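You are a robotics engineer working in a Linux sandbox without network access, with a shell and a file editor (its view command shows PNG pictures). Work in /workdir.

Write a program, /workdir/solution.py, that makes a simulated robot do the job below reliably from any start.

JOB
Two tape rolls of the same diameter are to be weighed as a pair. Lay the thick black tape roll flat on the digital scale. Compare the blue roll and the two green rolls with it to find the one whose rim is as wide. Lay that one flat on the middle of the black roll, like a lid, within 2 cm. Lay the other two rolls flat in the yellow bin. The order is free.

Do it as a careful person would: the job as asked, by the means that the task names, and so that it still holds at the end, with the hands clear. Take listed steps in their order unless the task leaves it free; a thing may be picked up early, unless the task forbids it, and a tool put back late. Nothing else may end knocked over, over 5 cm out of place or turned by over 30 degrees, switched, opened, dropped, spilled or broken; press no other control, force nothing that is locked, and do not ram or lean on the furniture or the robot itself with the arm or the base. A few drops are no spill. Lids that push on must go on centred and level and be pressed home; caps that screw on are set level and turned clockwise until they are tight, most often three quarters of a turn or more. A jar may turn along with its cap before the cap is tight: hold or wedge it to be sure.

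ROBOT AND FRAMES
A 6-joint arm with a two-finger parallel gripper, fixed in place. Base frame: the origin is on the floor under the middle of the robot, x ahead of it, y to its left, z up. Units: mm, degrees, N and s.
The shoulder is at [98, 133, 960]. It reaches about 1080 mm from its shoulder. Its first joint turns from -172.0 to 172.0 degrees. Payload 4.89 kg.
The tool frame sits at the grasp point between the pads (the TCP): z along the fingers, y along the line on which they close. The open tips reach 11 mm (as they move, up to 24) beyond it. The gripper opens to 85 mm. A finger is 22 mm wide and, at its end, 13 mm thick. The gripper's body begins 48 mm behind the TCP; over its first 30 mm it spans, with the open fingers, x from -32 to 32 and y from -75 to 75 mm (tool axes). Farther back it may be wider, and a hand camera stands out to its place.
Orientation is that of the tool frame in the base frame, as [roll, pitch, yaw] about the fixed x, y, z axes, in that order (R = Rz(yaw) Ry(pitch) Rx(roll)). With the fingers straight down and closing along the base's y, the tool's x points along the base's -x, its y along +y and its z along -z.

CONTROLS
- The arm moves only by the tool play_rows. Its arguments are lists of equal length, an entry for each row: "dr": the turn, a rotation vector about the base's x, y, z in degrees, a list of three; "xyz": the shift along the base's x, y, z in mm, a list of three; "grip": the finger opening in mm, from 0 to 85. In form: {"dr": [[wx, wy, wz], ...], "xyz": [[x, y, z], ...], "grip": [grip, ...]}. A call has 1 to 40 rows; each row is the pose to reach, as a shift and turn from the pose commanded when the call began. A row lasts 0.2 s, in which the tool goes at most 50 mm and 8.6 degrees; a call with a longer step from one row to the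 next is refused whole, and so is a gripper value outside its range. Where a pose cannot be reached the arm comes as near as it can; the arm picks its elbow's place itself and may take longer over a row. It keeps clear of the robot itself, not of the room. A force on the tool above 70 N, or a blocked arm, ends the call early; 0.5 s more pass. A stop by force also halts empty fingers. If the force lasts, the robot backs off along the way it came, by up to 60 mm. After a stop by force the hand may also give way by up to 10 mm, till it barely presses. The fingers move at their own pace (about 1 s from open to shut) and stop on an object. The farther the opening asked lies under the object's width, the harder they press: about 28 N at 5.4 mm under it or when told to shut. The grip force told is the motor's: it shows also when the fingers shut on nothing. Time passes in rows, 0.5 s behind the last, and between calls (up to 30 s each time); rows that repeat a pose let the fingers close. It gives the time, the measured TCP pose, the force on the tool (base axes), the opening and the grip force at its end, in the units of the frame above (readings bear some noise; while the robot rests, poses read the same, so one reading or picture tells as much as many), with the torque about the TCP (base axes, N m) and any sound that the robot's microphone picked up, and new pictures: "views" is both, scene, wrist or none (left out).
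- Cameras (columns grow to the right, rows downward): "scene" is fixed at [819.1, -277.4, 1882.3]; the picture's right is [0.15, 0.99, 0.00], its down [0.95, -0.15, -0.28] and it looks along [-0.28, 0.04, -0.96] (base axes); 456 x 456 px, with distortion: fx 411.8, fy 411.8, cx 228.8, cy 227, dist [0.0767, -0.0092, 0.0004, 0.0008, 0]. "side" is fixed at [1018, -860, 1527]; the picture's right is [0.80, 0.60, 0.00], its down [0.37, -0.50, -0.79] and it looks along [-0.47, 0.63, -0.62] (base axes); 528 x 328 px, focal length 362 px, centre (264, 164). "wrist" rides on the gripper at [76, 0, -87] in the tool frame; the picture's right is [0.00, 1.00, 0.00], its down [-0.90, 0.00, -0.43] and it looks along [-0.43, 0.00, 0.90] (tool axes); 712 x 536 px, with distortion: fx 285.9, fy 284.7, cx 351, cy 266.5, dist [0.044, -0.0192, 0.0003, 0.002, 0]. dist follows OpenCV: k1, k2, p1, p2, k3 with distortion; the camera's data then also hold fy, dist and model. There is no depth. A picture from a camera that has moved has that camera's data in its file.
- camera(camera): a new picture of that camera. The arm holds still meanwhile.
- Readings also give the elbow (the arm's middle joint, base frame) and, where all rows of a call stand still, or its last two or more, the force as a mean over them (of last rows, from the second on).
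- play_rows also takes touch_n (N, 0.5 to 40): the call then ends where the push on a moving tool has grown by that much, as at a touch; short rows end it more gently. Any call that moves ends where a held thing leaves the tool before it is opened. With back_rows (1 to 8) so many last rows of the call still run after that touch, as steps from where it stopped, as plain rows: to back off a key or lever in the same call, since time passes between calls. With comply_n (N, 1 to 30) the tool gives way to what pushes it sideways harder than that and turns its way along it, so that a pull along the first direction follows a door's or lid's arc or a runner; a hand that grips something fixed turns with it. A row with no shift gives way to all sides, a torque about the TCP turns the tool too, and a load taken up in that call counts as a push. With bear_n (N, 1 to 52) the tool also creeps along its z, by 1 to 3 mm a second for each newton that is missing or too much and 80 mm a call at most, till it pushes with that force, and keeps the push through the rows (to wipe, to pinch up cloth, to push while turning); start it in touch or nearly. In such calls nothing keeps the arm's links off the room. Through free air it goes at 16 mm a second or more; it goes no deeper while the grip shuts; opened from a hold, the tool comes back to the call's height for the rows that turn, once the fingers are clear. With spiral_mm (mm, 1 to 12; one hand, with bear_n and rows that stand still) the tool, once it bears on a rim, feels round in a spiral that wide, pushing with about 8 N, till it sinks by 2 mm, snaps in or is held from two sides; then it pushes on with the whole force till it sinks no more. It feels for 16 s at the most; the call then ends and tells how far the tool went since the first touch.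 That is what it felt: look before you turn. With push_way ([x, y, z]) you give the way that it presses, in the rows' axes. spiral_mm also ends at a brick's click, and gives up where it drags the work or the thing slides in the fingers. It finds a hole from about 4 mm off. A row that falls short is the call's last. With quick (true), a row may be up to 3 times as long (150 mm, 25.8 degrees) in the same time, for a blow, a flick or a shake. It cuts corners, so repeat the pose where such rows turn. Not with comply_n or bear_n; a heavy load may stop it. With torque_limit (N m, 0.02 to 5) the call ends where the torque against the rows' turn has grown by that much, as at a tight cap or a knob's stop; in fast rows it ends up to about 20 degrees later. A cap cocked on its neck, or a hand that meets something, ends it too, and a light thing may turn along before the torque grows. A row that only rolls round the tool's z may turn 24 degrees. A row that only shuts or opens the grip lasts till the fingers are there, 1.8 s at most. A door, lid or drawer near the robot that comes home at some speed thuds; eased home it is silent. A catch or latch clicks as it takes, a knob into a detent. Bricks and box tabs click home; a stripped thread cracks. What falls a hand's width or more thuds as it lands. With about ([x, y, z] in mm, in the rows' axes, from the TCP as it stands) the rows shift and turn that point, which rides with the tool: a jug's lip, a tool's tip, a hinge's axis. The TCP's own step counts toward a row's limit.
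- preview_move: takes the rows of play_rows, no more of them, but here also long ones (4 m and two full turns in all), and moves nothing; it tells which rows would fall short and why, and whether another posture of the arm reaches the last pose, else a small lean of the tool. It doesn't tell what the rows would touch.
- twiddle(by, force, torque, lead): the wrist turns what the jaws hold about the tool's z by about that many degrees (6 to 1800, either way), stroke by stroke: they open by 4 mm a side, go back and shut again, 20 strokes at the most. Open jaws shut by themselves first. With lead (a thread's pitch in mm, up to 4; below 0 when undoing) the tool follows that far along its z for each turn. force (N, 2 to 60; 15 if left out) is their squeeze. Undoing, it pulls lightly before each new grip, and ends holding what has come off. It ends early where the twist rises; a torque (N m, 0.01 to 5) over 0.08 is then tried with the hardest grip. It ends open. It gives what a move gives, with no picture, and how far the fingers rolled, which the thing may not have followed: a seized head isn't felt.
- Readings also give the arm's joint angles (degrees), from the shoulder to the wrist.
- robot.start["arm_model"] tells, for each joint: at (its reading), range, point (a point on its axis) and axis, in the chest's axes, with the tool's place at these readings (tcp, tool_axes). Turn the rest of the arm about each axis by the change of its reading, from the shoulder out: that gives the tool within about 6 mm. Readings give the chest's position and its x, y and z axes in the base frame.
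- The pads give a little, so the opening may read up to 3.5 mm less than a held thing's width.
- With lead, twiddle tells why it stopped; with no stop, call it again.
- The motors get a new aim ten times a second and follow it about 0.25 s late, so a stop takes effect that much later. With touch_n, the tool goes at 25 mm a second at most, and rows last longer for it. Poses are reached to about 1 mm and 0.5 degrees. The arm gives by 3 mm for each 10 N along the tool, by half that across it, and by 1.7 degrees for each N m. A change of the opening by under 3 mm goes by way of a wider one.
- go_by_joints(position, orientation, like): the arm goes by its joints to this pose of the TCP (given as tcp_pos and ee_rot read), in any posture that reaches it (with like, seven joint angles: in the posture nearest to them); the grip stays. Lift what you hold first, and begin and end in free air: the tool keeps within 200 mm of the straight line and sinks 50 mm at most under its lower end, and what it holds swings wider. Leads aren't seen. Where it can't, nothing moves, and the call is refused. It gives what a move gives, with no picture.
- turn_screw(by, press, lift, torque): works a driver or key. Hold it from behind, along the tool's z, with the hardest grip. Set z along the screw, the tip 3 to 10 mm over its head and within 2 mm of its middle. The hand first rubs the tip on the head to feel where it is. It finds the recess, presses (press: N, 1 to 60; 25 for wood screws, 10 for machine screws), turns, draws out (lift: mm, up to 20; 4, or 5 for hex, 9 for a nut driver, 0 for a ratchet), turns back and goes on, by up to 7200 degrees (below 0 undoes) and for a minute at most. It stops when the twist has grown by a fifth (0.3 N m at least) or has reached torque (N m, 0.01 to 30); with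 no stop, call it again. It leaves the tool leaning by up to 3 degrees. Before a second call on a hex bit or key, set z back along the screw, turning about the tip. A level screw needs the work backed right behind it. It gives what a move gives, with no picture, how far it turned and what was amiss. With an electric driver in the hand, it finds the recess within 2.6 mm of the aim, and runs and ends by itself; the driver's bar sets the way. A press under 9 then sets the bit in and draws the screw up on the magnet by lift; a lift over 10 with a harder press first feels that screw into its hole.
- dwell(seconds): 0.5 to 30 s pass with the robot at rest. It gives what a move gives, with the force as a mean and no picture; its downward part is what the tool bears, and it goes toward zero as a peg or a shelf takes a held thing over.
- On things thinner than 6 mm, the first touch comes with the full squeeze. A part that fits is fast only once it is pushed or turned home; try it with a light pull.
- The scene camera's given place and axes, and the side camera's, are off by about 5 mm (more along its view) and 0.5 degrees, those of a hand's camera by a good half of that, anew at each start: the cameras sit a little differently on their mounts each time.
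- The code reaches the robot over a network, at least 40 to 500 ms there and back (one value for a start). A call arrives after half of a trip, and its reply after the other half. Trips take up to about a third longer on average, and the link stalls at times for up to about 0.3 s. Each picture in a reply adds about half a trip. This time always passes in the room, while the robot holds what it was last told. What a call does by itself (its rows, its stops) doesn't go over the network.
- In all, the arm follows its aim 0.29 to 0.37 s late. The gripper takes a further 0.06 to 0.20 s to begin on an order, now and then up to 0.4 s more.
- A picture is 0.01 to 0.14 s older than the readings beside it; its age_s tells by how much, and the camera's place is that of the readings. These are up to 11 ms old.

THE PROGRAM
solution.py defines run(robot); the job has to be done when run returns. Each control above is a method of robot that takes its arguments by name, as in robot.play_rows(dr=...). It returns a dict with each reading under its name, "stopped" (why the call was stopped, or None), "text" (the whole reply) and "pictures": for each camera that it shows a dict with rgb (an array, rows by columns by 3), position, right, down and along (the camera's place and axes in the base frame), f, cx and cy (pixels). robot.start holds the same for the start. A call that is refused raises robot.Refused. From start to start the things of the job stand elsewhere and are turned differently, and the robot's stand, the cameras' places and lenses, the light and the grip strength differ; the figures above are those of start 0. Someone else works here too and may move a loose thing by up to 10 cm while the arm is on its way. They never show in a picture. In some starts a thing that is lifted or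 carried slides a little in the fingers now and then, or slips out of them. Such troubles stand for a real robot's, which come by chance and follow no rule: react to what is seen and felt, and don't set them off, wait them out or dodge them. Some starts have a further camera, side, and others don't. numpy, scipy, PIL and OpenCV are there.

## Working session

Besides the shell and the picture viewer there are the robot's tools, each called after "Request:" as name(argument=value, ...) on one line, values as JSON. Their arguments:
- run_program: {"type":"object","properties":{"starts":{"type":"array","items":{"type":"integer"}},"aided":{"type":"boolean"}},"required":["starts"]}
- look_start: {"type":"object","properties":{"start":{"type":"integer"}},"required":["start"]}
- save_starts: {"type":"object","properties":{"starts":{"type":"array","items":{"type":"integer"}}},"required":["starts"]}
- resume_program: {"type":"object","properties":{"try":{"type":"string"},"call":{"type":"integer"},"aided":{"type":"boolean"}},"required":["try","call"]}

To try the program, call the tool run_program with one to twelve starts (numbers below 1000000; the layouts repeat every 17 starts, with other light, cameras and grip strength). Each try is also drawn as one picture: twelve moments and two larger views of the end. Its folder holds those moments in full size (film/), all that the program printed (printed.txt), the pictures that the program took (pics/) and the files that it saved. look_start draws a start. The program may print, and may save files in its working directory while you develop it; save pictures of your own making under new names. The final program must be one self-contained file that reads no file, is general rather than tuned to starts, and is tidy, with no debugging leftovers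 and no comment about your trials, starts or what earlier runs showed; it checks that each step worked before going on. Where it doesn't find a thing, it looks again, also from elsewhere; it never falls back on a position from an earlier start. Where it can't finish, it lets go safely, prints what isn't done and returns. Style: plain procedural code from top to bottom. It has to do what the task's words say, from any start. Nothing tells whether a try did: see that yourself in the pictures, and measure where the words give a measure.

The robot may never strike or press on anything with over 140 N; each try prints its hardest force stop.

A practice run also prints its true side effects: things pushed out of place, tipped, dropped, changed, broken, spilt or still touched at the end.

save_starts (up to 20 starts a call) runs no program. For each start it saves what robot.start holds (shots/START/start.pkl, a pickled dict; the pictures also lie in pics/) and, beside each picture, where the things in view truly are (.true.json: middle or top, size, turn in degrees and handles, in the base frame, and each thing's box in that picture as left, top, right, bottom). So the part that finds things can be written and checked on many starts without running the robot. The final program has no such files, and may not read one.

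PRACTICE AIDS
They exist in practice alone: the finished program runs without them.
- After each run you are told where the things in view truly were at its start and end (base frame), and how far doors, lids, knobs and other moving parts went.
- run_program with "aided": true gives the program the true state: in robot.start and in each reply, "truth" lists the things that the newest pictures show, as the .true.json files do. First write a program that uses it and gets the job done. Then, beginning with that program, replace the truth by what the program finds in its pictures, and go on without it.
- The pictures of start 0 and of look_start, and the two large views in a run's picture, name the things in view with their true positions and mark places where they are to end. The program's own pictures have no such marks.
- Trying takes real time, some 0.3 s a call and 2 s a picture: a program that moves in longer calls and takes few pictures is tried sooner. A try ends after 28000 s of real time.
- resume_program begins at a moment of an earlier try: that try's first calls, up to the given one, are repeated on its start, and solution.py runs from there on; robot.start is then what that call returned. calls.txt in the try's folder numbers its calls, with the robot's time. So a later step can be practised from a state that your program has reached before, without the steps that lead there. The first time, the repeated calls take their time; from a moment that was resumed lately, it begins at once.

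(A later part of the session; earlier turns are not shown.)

```bash
cd /workdir; cat src/c_arm.py src/d_world.py
```

```text
# ---------------------------------------------------------------- the arm

def tool_axes(yaw, lean):
    """The tool's x, y and z as columns."""
    yaw, lean = np.broadcast_arrays(yaw, lean)
    heading, slant = unit(yaw), unit(lean)
    x = at_height(heading * slant[..., :1], slant[..., 1])
    z = at_height(heading * slant[..., 1:], -slant[..., 0])
    return np.stack([x, np.cross(z, x), z], -1)


def make_arm(robot):
    """The arm's state, with the lengths of its links taken from its model."""
    model = robot.start["arm_model"]
    points, axes = np.array(model["point"]), np.array(model["axis"])
    arm = {"robot": robot, "mount": np.zeros(6), "grip": OPEN, "bench": ROUGH_BENCH, "hold": None,
           "root": points[0] + robot.start["chest position"],
           "span": length(np.cross(points[[3, 4]] - points[[1, 3]], axes[1])).sum(),
           "aside": (points[5] - points[0]) @ axes[1],
           "wrist": length(np.cross(points[6] - points[5], axes[6])),
           "hand": (model["tcp"] - points[5]) @ axes[6]}
    take_readings(arm, robot.start)
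    return arm


def take_readings(arm, reply):
    turn = Rotation.from_euler("xyz", reply["ee_rot"], degrees=True)
    side = turn.as_matrix()[:, 0]
    wound = reply["joint angles"][0] + 180 - reply["joint angles"][-1]
    arm.update(tcp=np.array(reply["tcp_pos"], float), turn=turn, width=reply["grip_width"],
               yaw=wound + (bearing(side) - wound + 180) % 360 - 180, lean=np.degrees(np.arcsin(side[2])))


def posture(arm, tcp, yaw, lean):
    """How far the arm is stretched (1: straight) and how far its last joint is rolled."""
    along = tool_axes(yaw, lean)[..., 2]
    wrist = tcp - arm["hand"] * along - arm["root"]
    swing = bearing(wrist) - np.degrees(np.arcsin(np.minimum(arm["aside"] / length(wrist[..., :2]), 1)))
    shoulder = at_height(unit(swing + 90), 0.0)
    link = np.cross(along, shoulder)
    forearm_end = wrist - arm["wrist"] * link / length(link)[..., None] - arm["aside"] * shoulder
    return length(forearm_end) / arm["span"], swing + 180 - yaw


def reachable(arm, tcp, yaw, lean):
    stretch, roll = posture(arm, tcp, yaw, lean)
    return (stretch < 0.99) & (stretch > 0.35) & (np.abs(roll) < 162)


def pulled_in(arm, tcp, yaw, lean):
    """The nearest place toward the robot that the arm reaches."""
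    places = tcp - np.arange(0.0, 400)[:, None] * at_height(unit(bearing(tcp - arm["root"])), 0.0)
    return places[np.argmax(posture(arm, places, yaw, lean)[0] < 0.992)]


def play(arm, poses, **options):
    """Runs through poses of (tcp, yaw, lean) in one call and returns the reply."""
    turns = [Rotation.from_matrix(tool_axes(yaw, lean)) * arm["turn"].inv() for _, yaw, lean in poses]
    reply = arm["robot"].play_rows(dr=[turn.as_rotvec(degrees=True).tolist() for turn in turns],
                                   xyz=[(tcp - arm["tcp"]).tolist() for tcp, _, _ in poses],
                                   grip=[float(arm["grip"])] * len(poses), **options)
    take_readings(arm, reply)
    if arm["hold"] and (arm["width"] < arm["hold"]["width"] - 7 or "left the tool" in (reply["stopped"] or "")):
        roll = arm["hold"]["roll"]
        roll["top"] = at_height(held_top(arm)[:2], arm["bench"] + roll["height"])
        arm["grip"], arm["hold"] = arm["hold"]["release"], None
        raise Setback(f"the {roll['colour']} roll slipped out of the fingers")
    return reply


def held_top(arm):
    return arm["tcp"] + arm["turn"].apply(arm["hold"]["top"])


def move(arm, tcp, yaw=None, lean=None):
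    """Goes straight through free air, starting and stopping gently."""
    start = np.r_[arm["tcp"], arm["yaw"], arm["lean"]]
    way = np.r_[tcp, arm["yaw"] if yaw is None else yaw, arm["lean"] if lean is None else lean] - start
    step, turn = (30.0, 6.5) if arm["hold"] else (42.0, 7.5)
    rows = 1.5 * max(length(way[:3]) / step, length(way[3:]) / turn) + 1
    legs = int(np.ceil(rows / 32))
    for leg in range(legs):
        share = np.linspace(0, 1, int(np.ceil(rows / legs)) + 1)[1:]
        states = start + way * (leg + np.r_[share * share * (3 - 2 * share), 1])[:, None] / legs
        reply = play(arm, [(pulled_in(arm, state[:3], *state[3:]), *state[3:]) for state in states])
        if reply["stopped"]:
            raise Setback("a move was stopped: " + reply["stopped"])


def rise(arm):
    """Goes straight up until hand and load pass over everything on the bench."""
    hold = arm["hold"]
    below = arm["tcp"][2] - held_top(arm)[2] + hold["roll"]["height"] + hold["sag"] if hold else 0.0
    z = arm["bench"] + CARRY_HEIGHT + max(below, 25.0)
    if arm["tcp"][2] < z - 5:
        move(arm, at_height(arm["tcp"][:2], z))
    return z


def travel(arm, tcp, yaw, lean):
    """Goes to the place, or to over it if it lies lower than the height for carrying."""
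    z = rise(arm)
    move(arm, at_height(tcp[:2], max(tcp[2], z)), yaw, lean)


def park(arm, middle):
    """Swings the arm high up to the side of the work area, toward the robot's front."""
    swing = bearing(middle - arm["root"][:2])
    swing -= 45 * np.sign(swing)
    place = at_height(arm["root"][:2] + 470 * unit(swing), arm["bench"] + 340)
    travel(arm, place, np.clip(arm["yaw"], swing + 60, swing + 270), 0.0)


def feel(arm, tcp, yaw, lean, step):
    """Goes straight to the place, but stops at a touch; tells whether it was stopped."""
    rows = int(np.clip(length(tcp - arm["tcp"]) / step, 2, 38))
    places = np.linspace(arm["tcp"], tcp, rows + 1)[1:]
    reply = play(arm, [(pulled_in(arm, place, yaw, lean), yaw, lean) for place in places], touch_n=TOUCH)
    return bool(reply["stopped"])


def set_grip(arm, opening):
    arm["grip"] = float(np.clip(opening, 0, OPEN))
    still = [[0.0, 0.0, 0.0]] * 3
    take_readings(arm, arm["robot"].play_rows(dr=still, xyz=still, grip=[arm["grip"]] * 3))


def hand_view(arm):
    return make_view(arm["robot"].camera(camera="wrist")["pictures"]["wrist"], arm["mount"])


def look_at(arm, spot, offset=(0.0, 0.0), height=330.0, yaw=None):
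    """Brings the hand camera over the spot, shifted by the offset, and takes a picture of it."""
    spot = at_height(spot[:2], arm["bench"])
    yaws, leans, pulls = np.meshgrid(np.arange(-100.0, 380, 10), np.arange(0.0, 36, 5), np.arange(0.0, 500, 20))
    inward = -unit(bearing(spot - arm["root"]))
    eyes = at_height(spot[:2] + offset + pulls[..., None] * inward, spot[2] + height)
    axes = tool_axes(yaws, leans)
    places = eyes - axes @ CAMERA_PLACE
    seen = np.einsum("...i,...ij->...j", spot - eyes, axes) @ CAMERA_AXES.T
    across, down = (np.degrees(np.arctan2(seen[..., k], seen[..., 2])) for k in (0, 1))
    cost = (np.abs(yaws - (arm["yaw"] if yaw is None else yaw)) / 40 + pulls / 15
            + ((down + 17) / 7) ** 2 + (across / 25) ** 2)
    cost[~reachable(arm, places, yaws, leans)] = np.inf
    best = np.unravel_index(cost.argmin(), cost.shape)
    travel(arm, places[best], yaws[best], leans[best])
    return hand_view(arm)


def look_around(arm, spot):
    """Three pictures of the spot, from different sides."""
    inward = bearing(arm["root"][:2] - spot[:2])
    return [look_at(arm, spot, 100 * unit(inward + turn)) for turn in (0.0, 115.0, -115.0)]


def look_aslant(arm, spot):
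    """Two pictures of the spot from low down, which show how tall things are."""
    inward = bearing(arm["root"][:2] - spot[:2])
    return [look_at(arm, spot, 235 * unit(inward + turn), 280) for turn in (-35.0, 45.0)]


# ---------------------------------------------------------------- knowing where things are

def aim_point(view, z):
    return on_level(view["eye"], view["eye"] + view["axes"][2], z)[:2]


def overview(arm, world):
    """A picture from the scene camera, with the arm out of its way."""
    park(arm, world["middle"])
    return make_view(arm["robot"].camera(camera="scene")["pictures"]["scene"])


def sweep_spots(arm, middle):
    """Spots from which the hand camera covers the work area, the nearest to the middle first."""
    spots = grid(middle, 440, 220).reshape(-1, 2)
    spots = spots[np.abs(length(spots - arm["root"][:2]) - 720) < 260]
    return spots[np.argsort(length(spots - middle))][:10]


def find_station(arm, world, name, view=None):
    """Finds the bin or the scale: first roughly, then from close above."""
    height, evidence = (BIN_HEIGHT, bin_evidence) if name == "bin" else (SCALE_HEIGHT, scale_evidence)
    z = arm["bench"] + height
    searches = itertools.chain(
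        [(view, world["middle"], 600)] if view else [],
        ((overview(arm, world), world["middle"], 600) for _ in range(2)),
        ((look_at(arm, spot, height=480), spot, 330) for spot in sweep_spots(arm, world["middle"])))
    mistaken = []
    for count, (wide_view, middle, reach) in enumerate(searches):
        rough = search_outline(wide_view, middle, reach, z, evidence, mistaken)
        print("DEBUG rough", name, rough)
        if rough["score"] < 0.6:
            continue
        views = [look_at(arm, rough["xy"], side * unit(rough["yaw"] + 90 + 50 * count), 380) for side in (-45, 45)]
        near = search_outline(views[0], rough["xy"], 210, z, evidence)
        for guess in ([near] if near["score"] > 0.8 else []) + [rough]:
            thing = fit_outline(views, guess, name)
            if thing and guess["score"] + thing["support"] > 1.4:
                world[name] = face_button(views, thing) if name == "scale" else thing
                return
        if rough["score"] < 0.85:
            mistaken.append(rough["xy"])
    raise Setback(f"the {name} is not found")


def pick_out(groups):
    """Of the groups seen from two places or more, the last seen for each roll of the job."""
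    groups = sorted((g for g in groups if len(g) >= 2), key=lambda g: (-g[-1]["when"], -len(g)))
    return [g for colour in dict.fromkeys(COLOURS)
            for g in [g for g in groups if g[0]["colour"] == colour][:COLOURS.count(colour)]]


def survey(arm, world):
    """Finds and measures the rolls and the bench, and corrects the hand camera's mount on the way."""
    level = ROUGH_BENCH + 25
    scene = overview(arm, world)
    spots = [ring["point"][:2] for ring in find_rings(scene, world["middle"], 650, level) if ring["cover"] > 0.6]
    middle = np.mean(spots, axis=0) if spots else world["middle"]
    inward = bearing(arm["root"][:2] - middle)
    views, rings = [], []

    def note(view, spot):
        views.append(view)
        rings.extend(dict(ring, when=len(views)) for ring in find_rings(view, spot, 400, level) if ring["cover"] > 0.6)
        return group(rings, lambda a, b: length(a["point"] - b["point"]) < 15 + 1.2 * a["core"])

    for turn, shift in ((100, 100), (10, 120), (-60, -100), (-140, 110), (-140, -130)):
        groups = note(look_at(arm, middle, shift * unit(inward + turn), 390, inward + turn), middle)
    for spot in itertools.chain(spots, sweep_spots(arm, world["middle"])):
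        sure = [g for g in pick_out(groups) if len(g) >= 3]
        if len(sure) == len(COLOURS):
            break
        if all(length(g[-1]["point"][:2] - spot) > 45 for g in sure):
            for view in look_around(arm, spot):
                groups = note(view, spot)
    groups = pick_out(groups)
    if len(groups) < len(COLOURS):
        raise Setback("not all four rolls are found")

    mount, tops = adjust(groups)
    print("DEBUG mount", mount.round(2), [len(g) for g in groups])
    rolls = [{"colour": g[0]["colour"], "top": top[:3], "axis": UP, "core": top[3],
              "rim": top[3] * np.nanmedian([ring["rim"] / ring["core"] for ring in g])} for g, top in zip(groups, tops)]
    bench = np.nanmedian([foot_level(make_view(view["picture"], mount), roll) for view in views for roll in rolls])
    if not np.isfinite(bench + sum(roll["rim"] for roll in rolls)):
        raise Setback("the rolls could not be measured")
    for roll in rolls:
        roll["height"] = roll["top"][2] - bench
    arm.update(mount=mount, bench=bench)
    world.update(rolls=rolls, scene=scene)


def sightings(views, roll, spot, half, tilts=(0,)):
    """Top and axis of all rolls like this one that the views show near the spot, the nearest first.

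    A roll that lies aslant is found by tipping the cameras about the spot until it seems level.
    """
    pivot = at_height(spot[:2], roll["top"][2])
    found = []
    for angle in tilts:
        for side in np.linspace(0, 360, int(np.ceil(24 * np.sin(np.radians(angle)) ** 0.7)) or 1, endpoint=False):
            turn = Rotation.from_rotvec(at_height(angle * unit(side), 0.0), degrees=True)
            tipped = [dict(view, eye=pivot + turn.apply(view["eye"] - pivot), axes=turn.apply(view["axes"]))
                      for view in views]
            rings = [dict(ring, place=ring_place(ring, roll["core"])) for view in tipped
                     if view["eye"][2] > pivot[2] + 50 for ring in find_rings(view, pivot, half, pivot[2])]
            rings = [ring for ring in rings if ring["colour"] == roll["colour"] and abs(ring["place"][2] - pivot[2]) < 100]
            for rings in group(rings, lambda a, b: length(a["place"] - b["place"]) < 16):
                top, axis = triangulate(rings, roll["core"])
                found.append({"top": pivot + turn.inv().apply(top - pivot), "axis": turn.inv().apply(axis),
                              "cover": sum(ring["cover"] for ring in rings) / len(views)})
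    found.sort(key=lambda seen: -seen["cover"])
    found = [seen for k, seen in enumerate(found) if all(length(seen["top"] - other["top"]) > 45 for other in found[:k])]
    return sorted(found, key=lambda seen: length(seen["top"][:2] - spot[:2]))


def in_bin(world, xy):
    return bool((np.abs(to_local(world["bin"], xy[:2])) < BIN_INSIDE).all())


def candidates(world, views, roll, spot, half, tilts=(0,)):
    """The sightings that are not known to be of another roll of the same colour."""
    twins = [other["top"] for other in world["rolls"] if other is not roll and other["colour"] == roll["colour"]]
    return [seen for seen in sightings(views, roll, spot, half, tilts)
            if all(length(seen["top"] - twin) > 17 for twin in twins)]


def locate(arm, world, roll):
    """Looks for the roll where it was, then all over the bench; returns close pictures of it."""

    def leads():
        yield roll["top"]
        yield from (seen["top"] for seen in candidates(world, [overview(arm, world)], roll, world["middle"], 650))
        for spot in sweep_spots(arm, roll["top"][:2]):
            views = [look_at(arm, spot, height=420)]
            yield from (seen["top"] for seen in candidates(world, views, roll, spot, 330, tilts=(0, 25)))

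    for spot in leads():
        for _ in range(3):
            views = look_around(arm, spot)
            found = candidates(world, views, roll, spot, 220)
            if not found or (found[0]["cover"] < 0.6 and length(found[0]["top"][:2] - spot[:2]) < 30):
                found = candidates(world, views, roll, spot, 160, tilts=(0, 14, 28, 42, 56))
            if not found:
                break
            roll.update(top=found[0]["top"], axis=found[0]["axis"])
            print("DEBUG located", roll["colour"], roll["top"].round(1), "tilt %.1f cover %.2f" % (tilt(roll["axis"]), found[0]["cover"]))
            if length(roll["top"][:2] - spot[:2]) < 30:
                return views
            spot = roll["top"]
    roll["attempts"] += ATTEMPTS // 3
    raise Setback(f"the {roll['colour']} roll is not found")


def goal_top(arm, world, roll):
    """Where the roll's top is to end; in the bin, only its level counts."""
    if roll["goal"] == "scale":
        return at_height(to_base(world["scale"], SCALE_PAN), world["scale"]["top"] + roll["height"])
    if roll["goal"] == "black roll":
        return world["rolls"][0]["top"] + roll["height"] * UP
    return at_height(world["bin"]["xy"], arm["bench"] + BIN_FLOOR + roll["height"])


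def lies_right(arm, world, roll):
    """Whether the roll lies flat at its goal; in the bin, it may also lie flat on the other one."""
    off = roll["top"] - goal_top(arm, world, roll)
    if roll["goal"] == "bin":
        placed = in_bin(world, roll["top"])
        levels = [0.0] + [other["height"] for other in world["rolls"] if other is not roll and other["goal"] == "bin"]
    else:
        placed, levels = length(off[:2]) < TOLERANCE[roll["goal"]], [0.0]
    return placed and any(abs(off[2] - level) < 6 for level in levels) and tilt(roll["axis"]) < 7


def covered(world, roll):
    return any(length(other["top"][:2] - roll["top"][:2]) < other["rim"] + roll["rim"] - 10
               for other in world["rolls"] if other["done"] and other["top"][2] > roll["top"][2] + 10)


def check_roll(arm, world, roll):
    """Notes whether the roll lies right, by a picture from above or, if that leaves a doubt, by more."""
    found = candidates(world, [look_at(arm, roll["top"], height=280)], roll, roll["top"], 130)
    print("DEBUG confirm", roll["colour"], [(s["top"].round(1), tilt(s["axis"]).round(1), round(s["cover"], 2)) for s in found])
    roll["done"] = False
    if found and found[0]["cover"] > 0.8:
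        roll.update(top=found[0]["top"], axis=found[0]["axis"])
        roll["done"] = lies_right(arm, world, roll)
    if not roll["done"]:
        locate(arm, world, roll)
        roll["done"] = lies_right(arm, world, roll)
```

```bash
cd /workdir; cat src/e_plan.py src/f_job.py
```

```text
# ---------------------------------------------------------------- room for the hand

def tip_reach(opening):
    """How far the finger tips reach beyond the TCP."""
    return np.interp(opening, [20, 40, 62, 85], [24, 22, 18, 11])


def hand_points(*openings):
    """Points on the fingers, links, body and camera, in the tool frame."""
    boxes = [((-19, 19), (45, 75), (-95, -34)), ((-32, 32), (0, 42), (-98, -48)), ((-38, 38), (0, 28), (-160, -98)),
             ((-54, -31), (0, 17), (-121, -82)), ((62, 98), (0, 14), (-114, -92)), ((78, 88), (0, 14), (-92, -82))]
    for opening in openings:
        inner, tip = opening / 2, tip_reach(opening)
        boxes += [((-11, 11), (inner, inner + 13), (tip - 38, tip)),
                  ((-18, 18), (inner, min(inner + 32, 75)), (-48, tip - 38))]
    points = [point for box in boxes for point in itertools.product(
        *[np.linspace(low, high, int((high - low) / 16) + 2) for low, high in box])]
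    return np.r_[points, np.multiply(points, [1, -1, 1])]


def bin_clearance(world, points):
    """The distance of each point from the bin's walls."""
    local = np.abs(to_local(world["bin"], points[..., :2]))
    beside = np.maximum((BIN_INSIDE - local).min(-1), (local - BIN_RIM).max(-1))
    above = points[..., 2] - world["bin"]["top"]
    return np.where(above > 0, np.hypot(above, np.maximum(beside, 0)), beside)


def roll_clearance(roll, points):
    beside = length(points[..., :2] - roll["top"][:2]) - roll["rim"]
    above = points[..., 2] - roll["top"][2]
    return np.where(above > 0, np.hypot(above, np.maximum(beside, 0)), beside)


def map_clutter(arm, views, roll):
    """Distances to whatever stands around the roll: all space is taken that no view sees bare bench through."""
    step = 4.0
    cells = grid(roll["top"], 150, step)
    levels = arm["bench"] + np.arange(4, CARRY_HEIGHT, step)
    taken = np.ones(cells.shape[:2] + levels.shape, bool)
    for view in views:
        rgb = view["image"]
        bench = np.nanpercentile(sample(view, at_height(cells, arm["bench"])).min(-1), 70)
        bare = (rgb.min(-1) > 0.62 * bench) & (np.ptp(rgb, axis=-1) < 0.2 * rgb.max(-1))
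        solid = ~bare & (yellowness(rgb) < 0.3 * rgb.max(-1))
        solid = cv2.morphologyEx(solid.astype(np.float32), cv2.MORPH_CLOSE, np.ones((11, 11)))
        for k, z in enumerate(levels):
            taken[..., k] &= ~(sample(view, at_height(cells, z), solid) < 0.3)
    taken[length(cells - roll["top"][:2]) < roll["rim"] + 7] = False
    for k in range(1, len(levels)):
        taken[..., k] &= binary_dilation(taken[..., k - 1]) if k % 2 else taken[..., k - 1]
    taken = np.maximum.accumulate(taken[..., ::-1], axis=-1)[..., ::-1]
    taken[0, 0, 0] = True
    distance = np.where(taken, 0.5 - distance_transform_edt(taken), distance_transform_edt(~taken) - 0.5)
    return {"corner": np.r_[cells[0, 0], levels[0]], "step": step, "distance": distance * step}


def clutter_clearance(clutter, points):
    cells = np.moveaxis((points - clutter["corner"]) / clutter["step"], -1, 0)
    over = np.maximum(cells[2] - clutter["distance"].shape[2], 0) * clutter["step"]
    return map_coordinates(clutter["distance"], cells, order=1, mode="nearest") + over


def make_hold(roll, lean, side):
    """A grip on the roll: across it (side 0), or on its wall with one finger in the hole (side 1 or -1)."""
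    width = roll["rim"] - roll["core"] + CARDBOARD + 1.5 if side else 2 * roll["rim"]
    cos, sin = unit(lean)
    depth = min(roll["height"] - 3.5 - 11 * abs(sin), 30.0)
    axis = np.array([sin, 0.0, -cos])
    contact = np.array([0.0, side * (roll["rim"] - width / 2), tip_reach(width) - depth / 2 / cos])
    return {"roll": roll, "top": contact + axis * depth / 2, "axis": axis, "sag": 0.0, "lean": lean, "depth": depth,
            "width": width, "approach": min(width + 18, OPEN), "release": width + (18 if side else 9)}


def workable(arm, places, yaws, lean):
    """Whether the hand can come straight down to each place."""
    return reachable(arm, places, yaws, lean) & reachable(arm, places + HOVER * UP, yaws, lean)


def camera_ahead(hold, axes, way):
    """How well the camera leads the held roll along this way: 1 ahead, -1 behind."""
    return unit(bearing(axes @ (CAMERA_PLACE - hold["top"]))) @ unit(bearing(way))


def plan_grip(arm, world, roll, clutter):
    """The hold, yaw and lean that suit the roll's goal and leave the hand the most room, and that room."""
    slant = tilt(roll["axis"]) if tilt(roll["axis"]) > 8 else 0.0
    along, across = slant * unit(YAWS - bearing(roll["axis"])).T
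    lean_costs = BIN_LEANS if roll["goal"] == "bin" else STACK_LEANS
    side_costs = {0: 0, 1: 8, -1: 8} if 2 * roll["rim"] + 16 < OPEN else {1: 0, -1: 0}
    yaw_costs = 0.4 * np.abs(across) + np.abs(YAWS - arm["yaw"]) / 150
    for top, yaw in roll["failed"]:
        if length(top - roll["top"]) < 8:
            yaw_costs += 5 * ramp(length(unit(YAWS) - unit(yaw)), 0.6, 0.1)
    options = []
    for lean, side in itertools.product(lean_costs, side_costs):
        hold, leans = make_hold(roll, lean, side), lean - along
        axes = tool_axes(YAWS, leans)
        places = roll["top"] - axes @ hold["top"]
        points = places[:, None] + hand_points(hold["width"], hold["approach"]) @ axes.transpose(0, 2, 1)
        room = np.min([clutter_clearance(clutter, points), bin_clearance(world, points),
                       5 * (points[..., 2] - arm["bench"])], axis=(0, 2))
        score = np.minimum(room, 13) + 0.1 * np.minimum(room, 40) - lean_costs[lean] - side_costs[side] - yaw_costs
        if roll["goal"] == "black roll":
            score += 3 * camera_ahead(hold, axes, goal_top(arm, world, roll) - roll["top"])
        fits = workable(arm, places, YAWS, leans) & (np.abs(leans) < 60) & (np.abs(across) < (5 if side else 18))
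        options += [(score[k], hold, YAWS[k], leans[k], room[k]) for k in np.flatnonzero(fits)]
    if not options:
        raise Setback(f"the {roll['colour']} roll is out of reach")
    best = max(options, key=lambda option: option[0])
    print("DEBUG grip", roll["colour"], "hold lean", best[1]["lean"], "side %.0f" % best[1]["top"][1], "yaw %.0f lean %.0f room %.1f" % best[2:])
    return best[1:]


def doubt_goal(roll, reason):
    """A setback after which the roll's goal is looked for anew."""
    roll["goal_state"] = "in doubt"
    return Setback(reason)


def room_for_laying(arm, world, top, clutter=None):
    """For each of YAWS, the room that the hand has when the held roll's top is at this place."""
    hold = arm["hold"]
    axes = tool_axes(YAWS, hold["lean"])
    places = top - axes @ hold["top"]
    points = places[:, None] + hand_points(hold["release"]) @ axes.transpose(0, 2, 1)
    room = bin_clearance(world, points)
    if clutter:
        room = np.minimum(room, clutter_clearance(clutter, points))
    return np.where(workable(arm, places, YAWS, hold["lean"]), room.min(1), -np.inf)


def plan_on_top(arm, world):
    """The place and yaw for laying the held roll on the scale or on the black roll."""
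    hold = arm["hold"]
    top = goal_top(arm, world, hold["roll"])
    room = room_for_laying(arm, world, top)
    score = np.minimum(room, 25) - np.abs(YAWS - arm["yaw"]) / 40
    if hold["roll"]["goal"] == "black roll":
        score += 4 * camera_ahead(hold, tool_axes(YAWS, hold["lean"]), top - hold["roll"]["top"])
    if room.max() < 3:
        raise doubt_goal(hold["roll"], f"there is no room for the hand over the {hold['roll']['goal']}")
    return top, YAWS[np.where(room >= 3, score, -np.inf).argmax()]


def plan_aside(arm, world):
    """The place and yaw for putting the held roll aside: where it, or one as large, was taken from the bench."""
    roll = arm["hold"]["roll"]
    others = [other for other in world["rolls"] if other is not roll]
    best = (-50.0, roll["top"], arm["yaw"])
    for place in world["cleared"]:
        free = min([place["rim"]] + [length(other["top"][:2] - place["xy"]) - other["rim"] for other in others])
        if free > roll["rim"] - 3:
            top = at_height(place["xy"], arm["bench"] + roll["height"])
            score = (np.minimum(room_for_laying(arm, world, top, place["clutter"]), 40)
                     - np.abs(YAWS - arm["yaw"]) / 40 - length(top - held_top(arm)) / 50)
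            if score.max() > best[0]:
                best = (score.max(), top, YAWS[score.argmax()])
    return best[1:]


def plan_in_bin(arm, world):
    """The place and yaw in the bin with the most room, sparing some for the other roll."""
    box, hold = world["bin"], arm["hold"]
    roll = hold["roll"]
    inside = [other for other in world["rolls"] if other is not roll and in_bin(world, other["top"])]
    local = grid((0, 0), BIN_INSIDE[1], 3.0).reshape(-1, 2)
    local = local[(np.abs(local) < BIN_INSIDE - roll["rim"]).all(1)]
    tops = at_height(to_base(box, local), arm["bench"] + BIN_FLOOR + roll["height"])
    free = (BIN_INSIDE - np.abs(local)).min(1) - roll["rim"]
    for other in inside:
        free = np.minimum(free, length(tops[:, :2] - other["top"][:2]) - other["rim"] - roll["rim"])

    hand = hand_points(hold["width"], hold["release"]) - hold["top"]
    levels = tops[0, 2] + hand @ tool_axes(0.0, hold["lean"])[2]
    sunk = hand[levels <= box["top"]]
    outline = cv2.convexHull(np.float32(sunk @ tool_axes(0.0, hold["lean"])[:2].T), returnPoints=False).ravel()
    widest = np.r_[sunk[outline], hand[(levels > box["top"]) & (levels < box["top"] + 15)]]
    tips = hand[np.argsort(levels)[:24]]
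    yaws = box["yaw"] % 180 + np.add.outer([-180, 0, 180, 360], np.arange(-40, 41, 10)).ravel()
    rooms = np.full((len(yaws), len(tops)), -np.inf)
    for yaw, room in zip(yaws, rooms):
        axes = tool_axes(yaw, hold["lean"])
        fits = (free > 1) & workable(arm, tops - axes @ hold["top"], yaw, hold["lean"])
        room[fits] = np.min([free[fits], bin_clearance(world, tops[fits, None] + widest @ axes.T).min(1)]
                            + [roll_clearance(other, tops[fits, None] + tips @ axes.T).min(1) for other in inside], axis=0)
    rooms -= np.abs(yaws - arm["yaw"])[:, None] / 100
    good = rooms.max(0) > 1
    if not good.any():
        raise doubt_goal(roll, "there is no room for the hand in the bin")
    tops, room, yaws = tops[good], rooms.max(0)[good], yaws[rooms.argmax(0)][good]

    score = room
    if not inside:
        beside = np.minimum(room, cdist(tops, tops) - 2 * roll["rim"])
        for tip in tips:
            places = tops + tool_axes(yaws, hold["lean"]) @ tip
            beside = np.minimum(beside, cdist(tops[:, :2], places[:, :2]) - roll["rim"])
        score = np.minimum(room, beside.max(1) - 1)
    best = np.argmax(score + 0.1 * room)
    print("DEBUG bin", to_local(box, tops[best, :2]).round(), "yaw %.0f room %.1f pair %.1f" % (yaws[best], room[best], score[best]))
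    return tops[best], yaws[best]


# ---------------------------------------------------------------- handling a roll

def check_hold(arm, view):
    """Measures how the roll sits in the fingers; tells whether it has stayed about where it was."""
    hold, top = arm["hold"], held_top(arm)
    for seen in sightings([view], dict(hold["roll"], top=top), top, 170, tilts=(0, 7, 15)):
        slid = length(seen["top"] - top)
        print("DEBUG in hand", (seen["top"] - top).round(1), "tilt %.1f cover %.2f" % (tilt(seen["axis"]), seen["cover"]))
        if slid < (60 if seen["cover"] > 0.7 else 6):
            hold["top"] = arm["turn"].inv().apply(seen["top"] - arm["tcp"])
            hold["sag"] = hold["roll"]["rim"] * length(np.cross(seen["axis"], arm["turn"].apply(hold["axis"])))
            return slid < hold["depth"] / 2 + 2
    print("DEBUG in hand unknown")
    hold["sag"] = 0.4 * hold["roll"]["rim"]
    return False


def grip(arm, world, roll, hold, yaw, lean):
    """Closes the fingers on the roll, after a last look from just above it."""
    offset = tool_axes(yaw, lean) @ hold["top"]
    hover = roll["top"] - offset + HOVER * (roll["axis"] if hold["top"][1] else UP)
    arm["grip"] = hold["approach"]
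    travel(arm, hover, yaw, lean)
    if feel(arm, hover, yaw, lean, 10):
        raise Setback(f"something is in the way over the {roll['colour']} roll")
    seen = candidates(world, [hand_view(arm)], roll, roll["top"], 170, tilts={0, round(tilt(roll["axis"]) / 12) * 12})
    print("DEBUG hover", [(s["top"] - roll["top"]).round(1) for s in seen])
    if not seen or length(seen[0]["top"][:2] - roll["top"][:2]) > 5:
        roll["top"] = seen[0]["top"] if seen else roll["top"]
        raise Setback(f"the {roll['colour']} roll does not show where it was")
    tcp = at_height(seen[0]["top"][:2], roll["top"][2]) - offset
    if feel(arm, tcp, yaw, lean, 4) and length(arm["tcp"] - tcp) > 4:
        raise Setback(f"the fingers met something at the {roll['colour']} roll")
    print("DEBUG at grip", (arm["tcp"] - tcp).round(1))
    set_grip(arm, 0)
    print("DEBUG width", arm["width"], round(hold["width"], 1))
    if abs(arm["width"] - hold["width"]) > 5:
        arm["grip"] = hold["approach"]
        raise Setback(f"the fingers did not get the {roll['colour']} roll")
    arm["hold"] = hold


def pick_up(arm, world, roll, views):
    """Chooses a grip from the views, takes the roll, lifts it and makes sure that it sits well."""
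    clutter = map_clutter(arm, views, roll)
    hold, yaw, lean, room = plan_grip(arm, world, roll, clutter)
    if room < 9:
        clutter = map_clutter(arm, views + look_aslant(arm, roll["top"]), roll)
        hold, yaw, lean, room = plan_grip(arm, world, roll, clutter)
    roll["failed"].append((roll["top"], yaw))
    grip(arm, world, roll, hold, yaw, lean)
    roll["failed"].pop()
    if abs(roll["top"][2] - roll["height"] - arm["bench"]) < 4 and not in_bin(world, roll["top"]):
        world["cleared"].append({"xy": roll["top"][:2], "rim": roll["rim"], "clutter": clutter})
    rise(arm)
    if not check_hold(arm, hand_view(arm)) and roll["attempts"] < ATTEMPTS / 2:
        raise Setback(f"the {roll['colour']} roll has slid in the fingers")


def goal_in_place(world, roll, view):
    """Whether the view shows the roll's goal where it is thought to be."""
    if roll["goal"] == "black roll":
        black = world["rolls"][0]
        seen = sightings([view], black, black["top"], 130)
        print("DEBUG goal", [(s["top"] - black["top"]).round(1) for s in seen])
        return bool(seen) and length(seen[0]["top"] - black["top"]) < 6
    known = world[roll["goal"]]
    seen = fit_outline([view], known, roll["goal"])
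    print("DEBUG goal", seen and ((seen["xy"] - known["xy"]).round(1), round(seen["yaw"] - known["yaw"], 1)))
    return bool(seen) and length(seen["xy"] - known["xy"]) < 6 and abs(seen["yaw"] - known["yaw"]) < 3


def find_goal(arm, world, roll):
    """Looks anew, with an empty hand, for the roll's goal and for the rolls that have been laid there."""
    before = goal_top(arm, world, roll)
    if roll["goal"] == "black roll":
        check_roll(arm, world, world["rolls"][0])
    else:
        find_station(arm, world, roll["goal"])
    for other in world["rolls"]:
        if other["done"] and other["goal"] == roll["goal"]:
            check_roll(arm, world, other)
    roll["goal_state"] = "certain" if length(goal_top(arm, world, roll) - before) < 6 else "found"


def lower(arm, top, yaw):
    """Lowers the held roll until it touches; tells whether that was at the level meant."""
    lean, sag = arm["hold"]["lean"], arm["hold"]["sag"]
    tcp = top - tool_axes(yaw, lean) @ arm["hold"]["top"]
    travel(arm, tcp, yaw, lean)
    touched = feel(arm, tcp + (sag + 8) * UP, yaw, lean, 5) or feel(arm, tcp - 8 * UP, yaw, lean, 1.5)
    print("DEBUG down", (arm["tcp"] - tcp).round(1), "sag %.1f" % sag, touched)
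    return touched and arm["tcp"][2] < tcp[2] + sag + 10


def withdraw(arm):
    """Opens the fingers as far as was asked last, and draws the empty hand up out of a narrow place."""
    if arm["tcp"][2] < arm["bench"] + CARRY_HEIGHT:
        set_grip(arm, arm["grip"])
        feel(arm, arm["tcp"] + 35 * UP, arm["yaw"], arm["lean"], 5)
        rise(arm)
    arm["grip"] = OPEN


def release(arm):
    hold = arm["hold"]
    hold["roll"]["top"] = held_top(arm)
    arm["grip"], arm["hold"] = hold["release"], None
    withdraw(arm)


def lay_down(arm, world, roll):
    """Carries the held roll to its goal, checks both from above, and lays it there."""
    hold = arm["hold"]
    plan = plan_in_bin if roll["goal"] == "bin" else plan_on_top
    top, yaw = plan(arm, world)
    in_line = CAMERA_PLACE if roll["goal"] == "black roll" else hold["top"]
    travel(arm, top - tool_axes(yaw, hold["lean"]) @ in_line * [1, 1, 0], yaw, hold["lean"])
    view = hand_view(arm)
    check_hold(arm, view)
    as_expected = roll["goal_state"] == "certain" or goal_in_place(world, roll, view)
    if not (as_expected and lower(arm, *plan(arm, world))):
        raise doubt_goal(roll, f"the place for the {roll['colour']} roll is not as expected")
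    release(arm)


def let_go(arm, world):
    """Frees the hand and draws it up; a roll still held is put aside."""
    if arm["hold"]:
        lower(arm, *plan_aside(arm, world))
        release(arm)
    else:
        withdraw(arm)


# ---------------------------------------------------------------- the job

def assign_goals(world):
    """The roll whose rim is most like the black one's is its lid; the others go to the bin."""
    black, *others = world["rolls"]
    others.sort(key=lambda roll: abs(roll["rim"] - black["rim"]))
    world["rolls"] = [black, *others]
    for roll, goal in zip(world["rolls"], ("scale", "black roll", "bin", "bin")):
        roll.update(goal=goal, goal_state="found", done=False, attempts=0, failed=[])
    print("Rims:", ", ".join(f"{roll['colour']} {2 * roll['rim']:.0f} mm" for roll in world["rolls"]))


def get_bearings(arm, world):
    if "rolls" not in world:
        survey(arm, world)
        assign_goals(world)
    for name in ("bin", "scale"):
        if name not in world:
            find_station(arm, world, name, world["scene"])
            print("DEBUG", name, world[name], arm["bench"])


def open_rolls(world):
    """The rolls that are still to be laid and can be; the lid has to wait for the black roll."""
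    return [roll for roll in world["rolls"] if not roll["done"] and roll["attempts"] < ATTEMPTS
            and (roll["goal"] != "black roll" or world["rolls"][0]["done"])]


def place_next_roll(arm, world):
    """One attempt at the next roll. Only in the bin may a roll stay as it has fallen."""
    roll = open_rolls(world)[0]
    roll["attempts"] += 1
    let_go(arm, world)
    if roll["goal_state"] == "in doubt":
        find_goal(arm, world, roll)
        return
    views = locate(arm, world, roll)
    roll["done"] = roll["goal"] == "bin" and lies_right(arm, world, roll)
    if not roll["done"]:
        pick_up(arm, world, roll, views)
        lay_down(arm, world, roll)
        check_roll(arm, world, roll)


def check_all(arm, world):
    let_go(arm, world)
    for roll in world["rolls"]:
        if roll["done"] and not covered(world, roll):
            check_roll(arm, world, roll)


def clear_off(arm, world):
    let_go(arm, world)
    park(arm, world["middle"])


def attempt(step, arm, world, times=1):
    """Runs a step until it goes through, so many times at most; tells whether it did."""
    for _ in range(times):
        try:
            step(arm, world)
            return True
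        except (Setback, ValueError, arm["robot"].Refused) as setback:
            print(f"Setback: {setback}.")
    return False


def run(robot):
    warnings.simplefilter("ignore", RuntimeWarning)
    arm = make_arm(robot)
    world = {"middle": aim_point(make_view(robot.start["pictures"]["scene"]), ROUGH_BENCH), "cleared": []}
    if attempt(get_bearings, arm, world, times=3):
        while open_rolls(world):
            attempt(place_next_roll, arm, world)
            if not open_rolls(world):
                attempt(check_all, arm, world, times=2)
        left = [f"the {roll['colour']} roll does not lie flat {'in' if roll['goal'] == 'bin' else 'on'} the {roll['goal']}"
                for roll in world["rolls"] if not roll["done"]]
    else:
        left = ["no roll has been laid"]
    if not attempt(clear_off, arm, world, times=3):
        left.append("the hand is not clear")
    print(f"Not done: {'; '.join(left)}." if left else "Done.")
```

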